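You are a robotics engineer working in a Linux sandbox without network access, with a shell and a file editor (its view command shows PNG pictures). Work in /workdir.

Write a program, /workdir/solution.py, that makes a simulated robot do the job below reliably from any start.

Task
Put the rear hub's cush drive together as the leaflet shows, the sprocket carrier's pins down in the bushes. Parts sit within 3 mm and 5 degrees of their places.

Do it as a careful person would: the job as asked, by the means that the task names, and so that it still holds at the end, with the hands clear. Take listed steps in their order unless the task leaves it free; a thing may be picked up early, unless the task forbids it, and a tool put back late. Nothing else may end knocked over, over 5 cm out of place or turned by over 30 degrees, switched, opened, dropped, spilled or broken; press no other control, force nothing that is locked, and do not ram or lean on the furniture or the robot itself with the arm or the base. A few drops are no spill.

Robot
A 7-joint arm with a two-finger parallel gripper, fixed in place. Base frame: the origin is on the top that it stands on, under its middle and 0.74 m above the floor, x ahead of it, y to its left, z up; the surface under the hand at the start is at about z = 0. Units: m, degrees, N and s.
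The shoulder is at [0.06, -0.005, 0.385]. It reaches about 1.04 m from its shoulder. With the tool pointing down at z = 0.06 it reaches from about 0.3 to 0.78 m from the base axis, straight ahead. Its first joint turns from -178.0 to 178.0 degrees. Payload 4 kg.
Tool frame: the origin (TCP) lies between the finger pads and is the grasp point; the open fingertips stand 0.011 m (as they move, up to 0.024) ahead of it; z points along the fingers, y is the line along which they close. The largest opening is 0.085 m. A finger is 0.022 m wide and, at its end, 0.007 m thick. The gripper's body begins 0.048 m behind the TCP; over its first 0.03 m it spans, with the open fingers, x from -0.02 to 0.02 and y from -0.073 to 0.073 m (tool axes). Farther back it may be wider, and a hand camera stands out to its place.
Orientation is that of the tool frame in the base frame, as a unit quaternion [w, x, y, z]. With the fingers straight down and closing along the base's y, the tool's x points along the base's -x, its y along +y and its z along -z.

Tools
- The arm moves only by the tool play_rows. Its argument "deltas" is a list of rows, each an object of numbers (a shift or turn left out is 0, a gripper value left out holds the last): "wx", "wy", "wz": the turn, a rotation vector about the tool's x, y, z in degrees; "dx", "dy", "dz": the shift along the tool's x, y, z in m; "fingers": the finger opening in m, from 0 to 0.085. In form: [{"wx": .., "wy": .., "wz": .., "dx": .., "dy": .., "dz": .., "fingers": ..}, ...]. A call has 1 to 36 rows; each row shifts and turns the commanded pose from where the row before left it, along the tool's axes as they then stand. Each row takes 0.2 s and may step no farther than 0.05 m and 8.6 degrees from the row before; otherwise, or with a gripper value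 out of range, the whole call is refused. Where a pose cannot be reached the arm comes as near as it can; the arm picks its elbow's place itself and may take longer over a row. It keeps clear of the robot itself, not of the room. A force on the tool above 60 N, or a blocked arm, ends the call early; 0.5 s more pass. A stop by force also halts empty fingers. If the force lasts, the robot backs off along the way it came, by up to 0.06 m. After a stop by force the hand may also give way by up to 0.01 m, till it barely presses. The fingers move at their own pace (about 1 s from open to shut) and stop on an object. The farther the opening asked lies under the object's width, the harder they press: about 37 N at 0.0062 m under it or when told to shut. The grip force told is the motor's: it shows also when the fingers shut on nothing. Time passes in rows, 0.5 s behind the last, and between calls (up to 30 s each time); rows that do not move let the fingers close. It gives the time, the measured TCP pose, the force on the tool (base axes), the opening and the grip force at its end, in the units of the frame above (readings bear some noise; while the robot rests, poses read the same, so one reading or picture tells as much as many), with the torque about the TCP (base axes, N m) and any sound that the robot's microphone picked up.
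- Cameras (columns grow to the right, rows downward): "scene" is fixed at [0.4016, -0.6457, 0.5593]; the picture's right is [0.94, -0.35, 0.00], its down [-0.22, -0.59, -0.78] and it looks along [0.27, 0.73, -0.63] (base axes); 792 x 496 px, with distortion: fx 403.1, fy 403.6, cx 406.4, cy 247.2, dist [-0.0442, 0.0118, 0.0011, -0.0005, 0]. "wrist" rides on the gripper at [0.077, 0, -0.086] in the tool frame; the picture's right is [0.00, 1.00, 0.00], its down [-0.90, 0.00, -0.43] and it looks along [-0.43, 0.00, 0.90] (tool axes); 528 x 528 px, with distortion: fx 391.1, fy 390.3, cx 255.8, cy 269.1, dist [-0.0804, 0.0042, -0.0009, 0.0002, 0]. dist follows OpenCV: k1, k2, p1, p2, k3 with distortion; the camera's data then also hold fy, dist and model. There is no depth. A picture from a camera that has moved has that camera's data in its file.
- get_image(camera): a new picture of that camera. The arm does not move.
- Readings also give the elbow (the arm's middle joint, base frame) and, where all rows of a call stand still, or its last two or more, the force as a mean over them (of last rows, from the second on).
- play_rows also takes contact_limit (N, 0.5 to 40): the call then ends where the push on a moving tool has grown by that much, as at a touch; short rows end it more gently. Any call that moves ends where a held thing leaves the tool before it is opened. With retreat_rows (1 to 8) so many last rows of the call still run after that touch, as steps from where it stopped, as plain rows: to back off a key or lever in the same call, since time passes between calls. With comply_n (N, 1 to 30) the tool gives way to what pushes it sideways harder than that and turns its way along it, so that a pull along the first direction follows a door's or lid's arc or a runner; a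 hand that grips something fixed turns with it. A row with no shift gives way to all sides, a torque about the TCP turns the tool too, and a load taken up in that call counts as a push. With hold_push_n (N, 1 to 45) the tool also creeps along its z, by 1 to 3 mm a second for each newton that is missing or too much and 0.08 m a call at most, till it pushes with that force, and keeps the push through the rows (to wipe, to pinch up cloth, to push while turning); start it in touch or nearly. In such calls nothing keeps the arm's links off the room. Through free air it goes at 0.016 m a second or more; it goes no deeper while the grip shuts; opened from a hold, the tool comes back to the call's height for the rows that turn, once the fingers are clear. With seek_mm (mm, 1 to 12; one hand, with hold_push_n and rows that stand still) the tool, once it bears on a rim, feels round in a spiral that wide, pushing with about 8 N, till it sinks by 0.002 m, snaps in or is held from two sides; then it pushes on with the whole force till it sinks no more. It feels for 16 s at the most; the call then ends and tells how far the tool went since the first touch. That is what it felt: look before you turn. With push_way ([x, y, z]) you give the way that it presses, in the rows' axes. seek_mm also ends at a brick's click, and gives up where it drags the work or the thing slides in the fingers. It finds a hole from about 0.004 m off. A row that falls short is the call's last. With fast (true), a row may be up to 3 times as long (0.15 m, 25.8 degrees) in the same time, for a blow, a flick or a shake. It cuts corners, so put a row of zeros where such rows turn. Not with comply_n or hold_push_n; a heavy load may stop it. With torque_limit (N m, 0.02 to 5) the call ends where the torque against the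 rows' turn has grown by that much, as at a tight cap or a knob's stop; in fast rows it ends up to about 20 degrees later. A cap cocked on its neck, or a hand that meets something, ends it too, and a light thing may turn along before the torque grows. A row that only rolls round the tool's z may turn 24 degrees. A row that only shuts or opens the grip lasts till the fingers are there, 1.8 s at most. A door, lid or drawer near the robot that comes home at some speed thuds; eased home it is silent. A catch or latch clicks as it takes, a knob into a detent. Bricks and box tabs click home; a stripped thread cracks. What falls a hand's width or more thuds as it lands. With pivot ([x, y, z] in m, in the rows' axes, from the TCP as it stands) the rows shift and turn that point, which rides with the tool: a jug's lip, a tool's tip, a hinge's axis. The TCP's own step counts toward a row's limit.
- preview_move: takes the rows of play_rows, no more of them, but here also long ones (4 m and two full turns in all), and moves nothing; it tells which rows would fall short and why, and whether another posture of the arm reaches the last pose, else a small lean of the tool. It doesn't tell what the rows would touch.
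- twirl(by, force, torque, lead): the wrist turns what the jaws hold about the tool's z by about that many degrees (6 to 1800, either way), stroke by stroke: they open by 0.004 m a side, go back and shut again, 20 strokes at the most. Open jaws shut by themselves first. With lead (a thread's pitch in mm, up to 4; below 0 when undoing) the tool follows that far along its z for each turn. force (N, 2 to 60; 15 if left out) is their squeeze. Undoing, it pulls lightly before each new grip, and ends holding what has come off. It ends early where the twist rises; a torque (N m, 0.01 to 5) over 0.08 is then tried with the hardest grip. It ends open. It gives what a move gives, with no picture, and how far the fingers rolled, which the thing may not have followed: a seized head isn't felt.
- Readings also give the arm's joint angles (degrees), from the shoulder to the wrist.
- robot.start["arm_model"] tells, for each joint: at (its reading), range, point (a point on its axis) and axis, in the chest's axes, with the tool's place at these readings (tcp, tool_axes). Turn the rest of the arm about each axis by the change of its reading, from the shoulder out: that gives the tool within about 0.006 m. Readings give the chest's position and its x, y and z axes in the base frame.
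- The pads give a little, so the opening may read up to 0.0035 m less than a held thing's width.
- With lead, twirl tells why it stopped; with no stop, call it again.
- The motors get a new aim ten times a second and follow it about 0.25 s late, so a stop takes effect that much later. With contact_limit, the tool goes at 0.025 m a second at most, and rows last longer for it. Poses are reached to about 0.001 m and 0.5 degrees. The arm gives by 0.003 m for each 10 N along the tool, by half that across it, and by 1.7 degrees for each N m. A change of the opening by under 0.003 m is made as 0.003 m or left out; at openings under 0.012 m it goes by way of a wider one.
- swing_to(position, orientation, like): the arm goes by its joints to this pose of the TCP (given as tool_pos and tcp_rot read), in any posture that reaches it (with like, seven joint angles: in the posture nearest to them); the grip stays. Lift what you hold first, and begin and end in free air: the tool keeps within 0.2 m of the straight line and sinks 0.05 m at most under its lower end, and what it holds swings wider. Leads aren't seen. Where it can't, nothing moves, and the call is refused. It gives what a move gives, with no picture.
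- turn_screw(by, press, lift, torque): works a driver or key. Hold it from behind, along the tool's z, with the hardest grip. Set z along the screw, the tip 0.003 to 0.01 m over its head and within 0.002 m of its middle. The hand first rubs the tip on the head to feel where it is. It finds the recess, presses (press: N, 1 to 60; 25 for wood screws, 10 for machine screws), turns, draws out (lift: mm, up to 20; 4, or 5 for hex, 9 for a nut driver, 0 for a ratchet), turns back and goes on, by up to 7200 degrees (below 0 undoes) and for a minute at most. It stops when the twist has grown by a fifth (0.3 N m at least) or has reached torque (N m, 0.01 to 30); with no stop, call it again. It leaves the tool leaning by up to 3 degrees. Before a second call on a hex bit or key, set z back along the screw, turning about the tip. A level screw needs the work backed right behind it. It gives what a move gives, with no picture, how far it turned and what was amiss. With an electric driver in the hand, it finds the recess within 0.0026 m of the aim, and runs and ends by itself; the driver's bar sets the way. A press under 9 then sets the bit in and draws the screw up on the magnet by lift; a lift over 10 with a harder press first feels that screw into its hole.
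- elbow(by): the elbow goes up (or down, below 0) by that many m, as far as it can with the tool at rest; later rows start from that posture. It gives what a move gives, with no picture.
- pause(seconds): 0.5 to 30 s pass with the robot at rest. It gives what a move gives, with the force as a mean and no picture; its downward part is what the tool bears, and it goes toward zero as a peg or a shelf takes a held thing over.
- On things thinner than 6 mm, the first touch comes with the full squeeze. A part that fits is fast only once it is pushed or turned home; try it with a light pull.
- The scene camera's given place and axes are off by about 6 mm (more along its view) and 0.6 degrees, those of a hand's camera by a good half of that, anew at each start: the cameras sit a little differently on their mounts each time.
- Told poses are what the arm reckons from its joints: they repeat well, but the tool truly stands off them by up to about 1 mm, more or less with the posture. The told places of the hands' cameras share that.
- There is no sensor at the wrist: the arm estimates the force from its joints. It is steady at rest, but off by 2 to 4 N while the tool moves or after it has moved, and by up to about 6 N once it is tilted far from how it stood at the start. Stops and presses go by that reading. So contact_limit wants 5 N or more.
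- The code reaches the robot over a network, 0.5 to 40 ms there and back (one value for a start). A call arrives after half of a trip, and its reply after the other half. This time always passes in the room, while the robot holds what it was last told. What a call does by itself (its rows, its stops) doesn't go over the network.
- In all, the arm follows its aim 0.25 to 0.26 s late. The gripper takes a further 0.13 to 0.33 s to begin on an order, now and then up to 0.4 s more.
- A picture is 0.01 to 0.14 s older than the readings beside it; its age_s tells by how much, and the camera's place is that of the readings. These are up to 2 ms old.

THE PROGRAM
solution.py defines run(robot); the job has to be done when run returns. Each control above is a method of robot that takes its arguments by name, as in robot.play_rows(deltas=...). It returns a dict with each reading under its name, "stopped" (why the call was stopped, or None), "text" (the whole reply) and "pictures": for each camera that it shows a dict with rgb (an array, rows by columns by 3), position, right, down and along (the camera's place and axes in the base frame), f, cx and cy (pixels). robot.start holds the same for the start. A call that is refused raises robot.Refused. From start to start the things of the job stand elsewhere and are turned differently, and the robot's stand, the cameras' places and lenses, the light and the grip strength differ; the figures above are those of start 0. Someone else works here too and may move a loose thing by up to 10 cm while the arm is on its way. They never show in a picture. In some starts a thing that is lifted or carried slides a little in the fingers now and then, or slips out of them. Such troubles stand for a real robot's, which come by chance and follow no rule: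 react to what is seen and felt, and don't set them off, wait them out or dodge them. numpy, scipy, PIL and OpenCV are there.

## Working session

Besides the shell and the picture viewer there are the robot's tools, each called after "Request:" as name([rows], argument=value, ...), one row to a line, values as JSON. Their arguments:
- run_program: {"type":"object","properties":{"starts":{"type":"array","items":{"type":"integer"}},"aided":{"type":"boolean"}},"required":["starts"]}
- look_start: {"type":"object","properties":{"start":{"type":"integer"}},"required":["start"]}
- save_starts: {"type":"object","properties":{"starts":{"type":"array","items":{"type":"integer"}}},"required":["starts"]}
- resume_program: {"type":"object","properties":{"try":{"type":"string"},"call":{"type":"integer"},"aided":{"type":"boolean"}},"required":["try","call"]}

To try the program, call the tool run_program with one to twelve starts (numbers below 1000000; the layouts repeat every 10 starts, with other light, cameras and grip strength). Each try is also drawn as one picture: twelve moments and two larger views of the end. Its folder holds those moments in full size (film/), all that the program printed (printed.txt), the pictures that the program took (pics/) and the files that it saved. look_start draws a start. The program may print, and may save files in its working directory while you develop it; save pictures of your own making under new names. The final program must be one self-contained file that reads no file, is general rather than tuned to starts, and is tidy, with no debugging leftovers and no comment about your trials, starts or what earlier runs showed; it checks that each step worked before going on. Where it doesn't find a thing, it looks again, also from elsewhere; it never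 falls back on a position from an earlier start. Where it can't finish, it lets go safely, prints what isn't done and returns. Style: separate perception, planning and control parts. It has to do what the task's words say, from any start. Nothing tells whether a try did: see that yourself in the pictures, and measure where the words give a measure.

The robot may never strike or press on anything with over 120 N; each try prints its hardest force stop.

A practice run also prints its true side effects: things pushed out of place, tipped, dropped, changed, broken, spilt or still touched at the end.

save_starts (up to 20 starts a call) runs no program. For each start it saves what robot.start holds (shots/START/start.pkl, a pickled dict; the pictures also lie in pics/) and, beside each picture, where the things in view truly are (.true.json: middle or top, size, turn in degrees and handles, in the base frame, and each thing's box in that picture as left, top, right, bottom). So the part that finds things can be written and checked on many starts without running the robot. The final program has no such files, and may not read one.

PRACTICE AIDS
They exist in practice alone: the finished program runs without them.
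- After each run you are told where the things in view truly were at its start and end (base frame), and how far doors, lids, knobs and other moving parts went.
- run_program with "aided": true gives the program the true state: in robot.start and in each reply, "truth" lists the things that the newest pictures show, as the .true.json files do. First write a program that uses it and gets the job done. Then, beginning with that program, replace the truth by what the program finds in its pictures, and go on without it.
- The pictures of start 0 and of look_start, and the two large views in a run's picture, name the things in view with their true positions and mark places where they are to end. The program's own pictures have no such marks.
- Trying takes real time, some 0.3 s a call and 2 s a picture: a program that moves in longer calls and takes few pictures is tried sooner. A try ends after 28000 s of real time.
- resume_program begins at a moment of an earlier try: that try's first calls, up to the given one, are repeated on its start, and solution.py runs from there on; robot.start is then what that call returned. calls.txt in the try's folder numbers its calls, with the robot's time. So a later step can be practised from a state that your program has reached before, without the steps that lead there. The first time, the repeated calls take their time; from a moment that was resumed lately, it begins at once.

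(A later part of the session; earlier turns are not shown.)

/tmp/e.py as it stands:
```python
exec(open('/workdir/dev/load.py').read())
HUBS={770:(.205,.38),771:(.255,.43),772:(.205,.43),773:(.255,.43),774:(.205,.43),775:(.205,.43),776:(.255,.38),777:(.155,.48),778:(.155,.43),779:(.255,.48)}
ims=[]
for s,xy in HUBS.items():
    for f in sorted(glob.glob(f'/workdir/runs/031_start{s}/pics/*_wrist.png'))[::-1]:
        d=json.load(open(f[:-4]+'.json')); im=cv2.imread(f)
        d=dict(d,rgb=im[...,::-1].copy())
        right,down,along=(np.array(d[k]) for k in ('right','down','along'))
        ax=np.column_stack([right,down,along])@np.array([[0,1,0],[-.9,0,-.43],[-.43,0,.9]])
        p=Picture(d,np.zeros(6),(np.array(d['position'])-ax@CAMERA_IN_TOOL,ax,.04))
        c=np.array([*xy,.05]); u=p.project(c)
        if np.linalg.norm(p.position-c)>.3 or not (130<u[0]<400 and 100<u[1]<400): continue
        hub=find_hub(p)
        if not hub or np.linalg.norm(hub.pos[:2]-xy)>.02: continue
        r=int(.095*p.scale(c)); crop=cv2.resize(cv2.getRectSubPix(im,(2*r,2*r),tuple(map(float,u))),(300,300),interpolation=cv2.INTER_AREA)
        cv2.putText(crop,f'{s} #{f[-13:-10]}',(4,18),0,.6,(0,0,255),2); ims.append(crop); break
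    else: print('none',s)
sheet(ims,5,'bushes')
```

View /workdir/pics/s779.png

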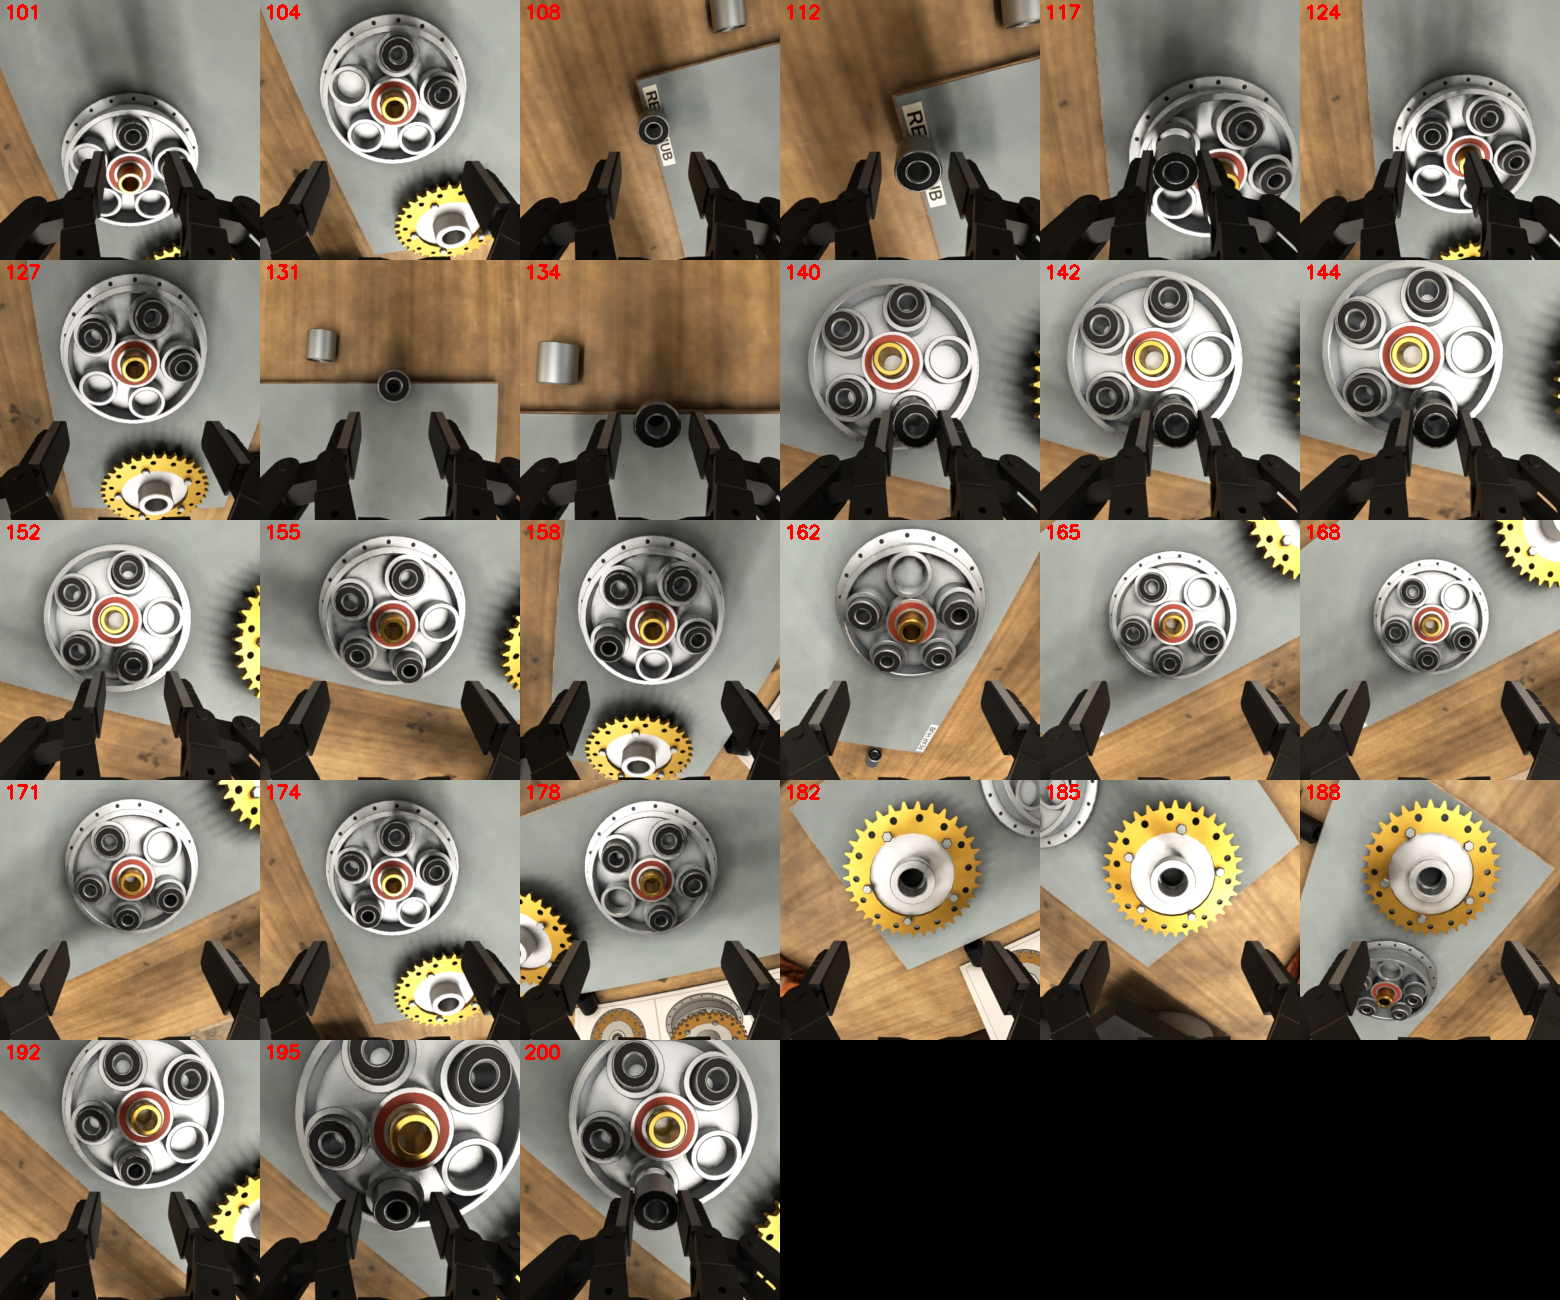

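Request:
run_program(starts=[48210,51731,62482,73953,80164,91275,102386,213497,324508,435619], aided=false)

```text
start 48210: the program ran to its end; ended at 286 s after 172 calls; force stops 0; side effects: none; picture: runs/032_start48210/film.png
truly, at the start (base frame, m): brass distance tube middle [0.349, 0.428, 0.031], turned -15.0 degrees; cush bush middle [0.292, 0.606, 0.027], turned -107.0 degrees; cush bush middle [0.12, 0.656, 0.027], turned 82.0 degrees; cush bush middle [0.238, 0.651, 0.027], turned 81.0 degrees; cush bush middle [0.148, 0.516, 0.027], turned 43.0 degrees; cush bush middle [0.354, 0.597, 0.027], turned -16.0 degrees; sprocket carrier middle [0.287, 0.148, 0.037], turned -171.0 degrees; black axle spacer middle [0.336, 0.476, 0.03], turned -90.0 degrees; rear wheel hub middle [0.205, 0.38, 0.028], turned -90.0 degrees; rear hub board middle [0.24, 0.38, 0.006], turned -90.0 degrees; cush drive leaflet middle [0.513, 0.372, 0.133], turned -91.0 degrees
truly, at the end (base frame, m): brass distance tube middle [0.205, 0.38, 0.043], turned -15.0 degrees; sprocket carrier middle [0.205, 0.38, 0.061], turned -162.0 degrees; black axle spacer middle [0.205, 0.38, 0.08], turned -90.0 degrees; rear wheel hub middle [0.205, 0.38, 0.028], turned -90.0 degrees; rear hub board middle [0.24, 0.38, 0.006], turned -90.0 degrees; cush drive leaflet middle [0.513, 0.372, 0.133], turned -91.0 degrees
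Looking again: the cush bush is not between the fingers.
The cush drive is together.

start 51731: the program ran to its end; ended at 344 s after 201 calls; force stops 0; side effects: none; picture: runs/032_start51731/film.png
truly, at the start (base frame, m): brass distance tube middle [0.402, 0.596, 0.031], turned -109.0 degrees; cush bush middle [0.224, 0.635, 0.027], turned -112.0 degrees; cush bush middle [0.465, 0.703, 0.015], turned -88.0 degrees; cush bush middle [0.211, 0.704, 0.027], turned -132.0 degrees; cush bush middle [0.176, 0.565, 0.027], turned 112.0 degrees; cush bush middle [0.365, 0.64, 0.027], turned -90.0 degrees; sprocket carrier middle [0.315, 0.209, 0.037], turned -172.0 degrees; black axle spacer middle [0.336, 0.578, 0.03], turned -8.0 degrees; rear wheel hub middle [0.255, 0.43, 0.028], turned -90.0 degrees; rear hub board middle [0.29, 0.43, 0.006], turned -90.0 degrees
truly, at the end (base frame, m): brass distance tube middle [0.255, 0.43, 0.043], turned -110.0 degrees; cush bush middle [0.302, 0.43, 0.039], turned 142.0 degrees; sprocket carrier middle [0.254, 0.43, 0.061], turned -162.0 degrees; black axle spacer middle [0.255, 0.43, 0.08], turned -8.0 degrees; rear wheel hub middle [0.255, 0.43, 0.028], turned -90.0 degrees; rear hub board middle [0.29, 0.43, 0.006], turned -90.0 degrees; cush drive leaflet middle [0.56, 0.456, 0.133], turned -89.0 degrees
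Looking again: the cush bush is not between the fingers.
The cush drive is together.

start 62482: the program ran to its end; ended at 397 s after 216 calls; force stops 0; side effects: none; picture: runs/032_start62482/film.png
truly, at the start (base frame, m): brass distance tube middle [0.382, 0.534, 0.031], turned 87.0 degrees; cush bush middle [0.057, 0.529, 0.015], turned 93.0 degrees; cush bush middle [0.066, 0.696, 0.015], turned -89.0 degrees; cush bush middle [0.419, 0.704, 0.015], turned 87.0 degrees; cush bush middle [0.192, 0.59, 0.027], turned 101.0 degrees; cush bush middle [0.263, 0.651, 0.027], turned 27.0 degrees; sprocket carrier middle [0.24, 0.23, 0.037], turned -90.0 degrees; black axle spacer middle [0.366, 0.285, 0.03], turned -126.0 degrees; rear wheel hub middle [0.205, 0.43, 0.028], turned -90.0 degrees; rear hub board middle [0.24, 0.43, 0.006], turned -90.0 degrees; cush drive leaflet middle [0.513, 0.42, 0.133], turned -90.0 degrees
truly, at the end (base frame, m): brass distance tube middle [0.205, 0.43, 0.043], turned 86.0 degrees; cush bush middle [0.219, 0.385, 0.039], turned 51.0 degrees; sprocket carrier middle [0.205, 0.431, 0.061], turned -90.0 degrees; black axle spacer middle [0.204, 0.431, 0.08], turned -128.0 degrees; rear wheel hub middle [0.205, 0.43, 0.028], turned -90.0 degrees; rear hub board middle [0.24, 0.43, 0.006], turned -90.0 degrees; cush drive leaflet middle [0.513, 0.42, 0.133], turned -90.0 degrees
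The cush drive is together.

start 73953: the program ran to its end; ended at 422 s after 228 calls; force stops 0; side effects: none; picture: runs/032_start73953/film.png
truly, at the start (base frame, m): brass distance tube middle [0.454, 0.377, 0.013], turned 90.0 degrees; cush bush middle [0.308, 0.753, 0.015], turned -179.0 degrees; cush bush middle [0.191, 0.604, 0.027], turned -117.0 degrees; cush bush middle [0.377, 0.692, 0.027], turned 123.0 degrees; cush bush middle [0.123, 0.55, 0.015], turned 90.0 degrees; cush bush middle [0.365, 0.64, 0.027], turned -90.0 degrees; sprocket carrier middle [0.377, 0.191, 0.037], turned 177.0 degrees; black axle spacer middle [0.382, 0.373, 0.03], turned 25.0 degrees; rear wheel hub middle [0.255, 0.43, 0.028], turned -90.0 degrees; rear hub board middle [0.29, 0.43, 0.006], turned -90.0 degrees
truly, at the end (base frame, m): brass distance tube middle [0.255, 0.43, 0.043], turned -69.0 degrees; sprocket carrier middle [0.255, 0.431, 0.061], turned -162.0 degrees; black axle spacer middle [0.255, 0.431, 0.08], turned 24.0 degrees; rear wheel hub middle [0.255, 0.43, 0.028], turned -90.0 degrees; rear hub board middle [0.29, 0.43, 0.006], turned -90.0 degrees; cush drive leaflet middle [0.571, 0.43, 0.133], turned -90.0 degrees
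The cush drive is together.

start 80164: the program ran to its end; ended at 379 s after 210 calls; force stops 0; side effects: none; picture: runs/032_start80164/film.png
truly, at the start (base frame, m): brass distance tube middle [0.379, 0.557, 0.031], turned 23.0 degrees; cush bush middle [0.127, 0.555, 0.027], turned -5.0 degrees; cush bush middle [0.152, 0.717, 0.027], turned -65.0 degrees; cush bush middle [0.278, 0.694, 0.027], turned 38.0 degrees; cush bush middle [0.345, 0.755, 0.015], turned 3.0 degrees; cush bush middle [0.358, 0.651, 0.027], turned 167.0 degrees; sprocket carrier middle [0.291, 0.168, 0.037], turned -107.0 degrees; black axle spacer middle [0.335, 0.429, 0.03], turned 63.0 degrees; cush drive leaflet middle [0.512, 0.428, 0.133], turned -90.0 degrees; rear hub board middle [0.24, 0.43, 0.006], turned -90.0 degrees; rear wheel hub middle [0.205, 0.43, 0.028], turned -90.0 degrees
truly, at the end (base frame, m): brass distance tube middle [0.205, 0.43, 0.043], turned 23.0 degrees; sprocket carrier middle [0.205, 0.431, 0.061], turned -90.0 degrees; black axle spacer middle [0.205, 0.431, 0.08], turned 66.0 degrees; rear wheel hub middle [0.205, 0.43, 0.028], turned -90.0 degrees; rear hub board middle [0.24, 0.43, 0.006], turned -90.0 degrees; cush drive leaflet middle [0.512, 0.428, 0.133], turned -90.0 degrees
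The cush drive is together.

start 91275: the program ran to its end; ended at 340 s after 188 calls; force stops 0; side effects: none; picture: runs/032_start91275/film.png
truly, at the start (base frame, m): brass distance tube middle [0.371, 0.343, 0.031], turned -37.0 degrees; cush bush middle [0.242, 0.575, 0.027], turned 162.0 degrees; cush bush middle [0.145, 0.566, 0.027], turned 149.0 degrees; cush bush middle [0.235, 0.702, 0.027], turned 93.0 degrees; cush bush middle [0.306, 0.759, 0.015], turned -177.0 degrees; cush bush middle [0.292, 0.647, 0.027], turned 66.0 degrees; sprocket carrier middle [0.24, 0.23, 0.037], turned -90.0 degrees; black axle spacer middle [0.38, 0.617, 0.03], turned -45.0 degrees; cush drive leaflet middle [0.517, 0.43, 0.133], turned -90.0 degrees; rear wheel hub middle [0.205, 0.43, 0.028], turned -90.0 degrees; rear hub board middle [0.24, 0.43, 0.006], turned -90.0 degrees
truly, at the end (base frame, m): brass distance tube middle [0.205, 0.43, 0.043], turned -37.0 degrees; sprocket carrier middle [0.205, 0.431, 0.061], turned -90.0 degrees; black axle spacer middle [0.205, 0.431, 0.08], turned -45.0 degrees; rear wheel hub middle [0.205, 0.43, 0.028], turned -90.0 degrees; rear hub board middle [0.24, 0.43, 0.006], turned -90.0 degrees; cush drive leaflet middle [0.517, 0.43, 0.133], turned -90.0 degrees
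The cush drive is together.

start 102386: the program ran to its end; ended at 328 s after 185 calls; force stops 0; side effects: none; picture: runs/032_start102386/film.png
truly, at the start (base frame, m): brass distance tube middle [0.379, 0.323, 0.031], turned -134.0 degrees; cush bush middle [0.165, 0.521, 0.027], turned -126.0 degrees; cush bush middle [0.124, 0.654, 0.015], turned 89.0 degrees; cush bush middle [0.228, 0.642, 0.027], turned -9.0 degrees; cush bush middle [0.325, 0.607, 0.027], turned 107.0 degrees; cush bush middle [0.316, 0.522, 0.027], turned 106.0 degrees; sprocket carrier middle [0.29, 0.18, 0.037], turned -90.0 degrees; black axle spacer middle [0.416, 0.389, 0.03], turned 141.0 degrees; rear wheel hub middle [0.255, 0.38, 0.028], turned -90.0 degrees; rear hub board middle [0.29, 0.38, 0.006], turned -90.0 degrees
truly, at the end (base frame, m): brass distance tube middle [0.255, 0.38, 0.043], turned -134.0 degrees; sprocket carrier middle [0.255, 0.38, 0.061], turned -90.0 degrees; black axle spacer middle [0.255, 0.38, 0.08], turned 142.0 degrees; rear wheel hub middle [0.255, 0.38, 0.028], turned -90.0 degrees; rear hub board middle [0.29, 0.38, 0.006], turned -90.0 degrees; cush drive leaflet middle [0.564, 0.389, 0.133], turned -89.0 degrees
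The cush drive is together.

start 213497: the program ran to its end; ended at 366 s after 216 calls; force stops 0; side effects: none; picture: runs/032_start213497/film.png
truly, at the start (base frame, m): brass distance tube middle [0.311, 0.344, 0.031], turned 32.0 degrees; cush bush middle [0.189, 0.709, 0.027], turned 78.0 degrees; cush bush middle [0.088, 0.695, 0.027], turned 150.0 degrees; cush bush middle [0.158, 0.602, 0.027], turned -178.0 degrees; cush bush middle [0.254, 0.809, 0.015], turned -3.0 degrees; cush bush middle [0.265, 0.69, 0.027], turned -90.0 degrees; sprocket carrier middle [0.19, 0.28, 0.037], turned -90.0 degrees; black axle spacer middle [0.316, 0.452, 0.03], turned -80.0 degrees; rear wheel hub middle [0.155, 0.48, 0.028], turned -90.0 degrees; rear hub board middle [0.19, 0.48, 0.006], turned -90.0 degrees
truly, at the end (base frame, m): brass distance tube middle [0.155, 0.48, 0.043], turned 32.0 degrees; sprocket carrier middle [0.155, 0.481, 0.061], turned -90.0 degrees; black axle spacer middle [0.155, 0.481, 0.08], turned -81.0 degrees; rear wheel hub middle [0.155, 0.48, 0.028], turned -90.0 degrees; rear hub board middle [0.19, 0.48, 0.006], turned -90.0 degrees; cush drive leaflet middle [0.459, 0.507, 0.133], turned -91.0 degrees
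Looking again: the arm stopped short (stopped in row 13: the held thing left the tool; the commanded pose is now the measured one).
Looking again: the arm stopped short (stopped in row 8: the held thing left the tool; the commanded pose is now the measured one).
The cush drive is together.

start 324508: the program ran to its end; ended at 425 s after 230 calls; force stops 0; side effects: none; picture: runs/032_start324508/film.png
truly, at the start (base frame, m): brass distance tube middle [0.354, 0.614, 0.013], turned 90.0 degrees; cush bush middle [0.019, 0.692, 0.015], turned 88.0 degrees; cush bush middle [0.182, 0.567, 0.027], turned -55.0 degrees; cush bush middle [0.121, 0.71, 0.027], turned -111.0 degrees; cush bush middle [0.114, 0.601, 0.027], turned -25.0 degrees; cush bush middle [0.265, 0.64, 0.027], turned -90.0 degrees; sprocket carrier middle [0.242, 0.151, 0.036], turned 106.0 degrees; black axle spacer middle [0.354, 0.335, 0.015], turned 89.0 degrees; cush drive leaflet middle [0.472, 0.43, 0.133], turned -90.0 degrees; rear wheel hub middle [0.155, 0.43, 0.028], turned -90.0 degrees; rear hub board middle [0.19, 0.43, 0.006], turned -90.0 degrees
truly, at the end (base frame, m): brass distance tube middle [0.155, 0.43, 0.043], turned 66.0 degrees; sprocket carrier middle [0.156, 0.43, 0.061], turned 126.0 degrees; black axle spacer middle [0.156, 0.43, 0.08], turned -73.0 degrees; rear wheel hub middle [0.155, 0.43, 0.028], turned -90.0 degrees; rear hub board middle [0.19, 0.43, 0.006], turned -90.0 degrees; cush drive leaflet middle [0.472, 0.43, 0.133], turned -90.0 degrees
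The cush drive is together.

start 435619: the program ran to its end; ended at 352 s after 200 calls; force stops 0; side effects: none; picture: runs/032_start435619/film.png
truly, at the start (base frame, m): brass distance tube middle [0.422, 0.539, 0.031], turned 18.0 degrees; cush bush middle [0.244, 0.807, 0.015], turned -4.0 degrees; cush bush middle [0.167, 0.609, 0.027], turned 119.0 degrees; cush bush middle [0.319, 0.765, 0.027], turned 177.0 degrees; cush bush middle [0.151, 0.723, 0.027], turned -162.0 degrees; cush bush middle [0.314, 0.69, 0.027], turned -103.0 degrees; sprocket carrier middle [0.29, 0.28, 0.037], turned -90.0 degrees; black axle spacer middle [0.454, 0.307, 0.015], turned 89.0 degrees
truly, at the end (base frame, m): brass distance tube middle [0.255, 0.48, 0.043], turned 19.0 degrees; sprocket carrier middle [0.255, 0.48, 0.061], turned -90.0 degrees; black axle spacer middle [0.256, 0.48, 0.08], turned -21.0 degrees; rear wheel hub middle [0.255, 0.48, 0.028], turned -90.0 degrees; rear hub board middle [0.29, 0.48, 0.006], turned -90.0 degrees; cush drive leaflet middle [0.571, 0.48, 0.133], turned -90.0 degrees
The cush drive is together.
```

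```bash
cd /workdir; sed -i 's/^HUBS=.*/HUBS={48210:(.205,.38),51731:(.255,.43),62482:(.205,.43),73953:(.255,.43),80164:(.205,.43),91275:(.205,.43),102386:(.255,.38),213497:(.155,.48),324508:(.155,.43),435619:(.255,.48)}/; s/031_start/032_start/' /tmp/e.py; python3 /tmp/e.py; cmp solution.py runs/032_start48210/solution.py && cmp solution.py runs/031_start770/solution.py && echo "same file in both batches"; cat runs/03[12]_*/printed.txt | cut -c1-60 | sed 's/row [0-9]*.*/row N/' | sort | uniq -c; grep -l "left the tool" runs/03[12]_*/printed.txt
```

```text
same file in both batches
      6 Looking again: the arm stopped short (stopped in row N
      2 Looking again: the cush bush is not as it was seen.
      3 Looking again: the cush bush is not between the fingers.
      1 Looking again: the cush bush is not down in its seat.
     20 The cush drive is together.
runs/031_start774/printed.txt
runs/031_start777/printed.txt
runs/032_start213497/printed.txt
```

View /workdir/pics/bushes.png

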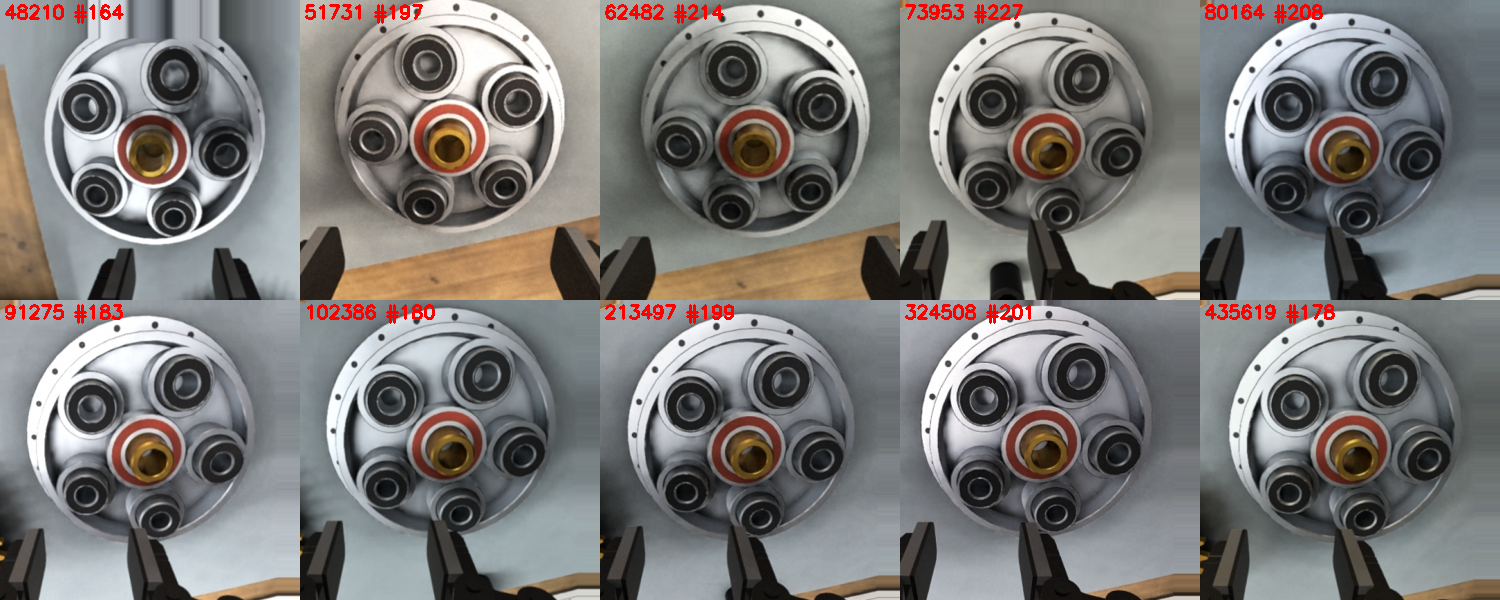

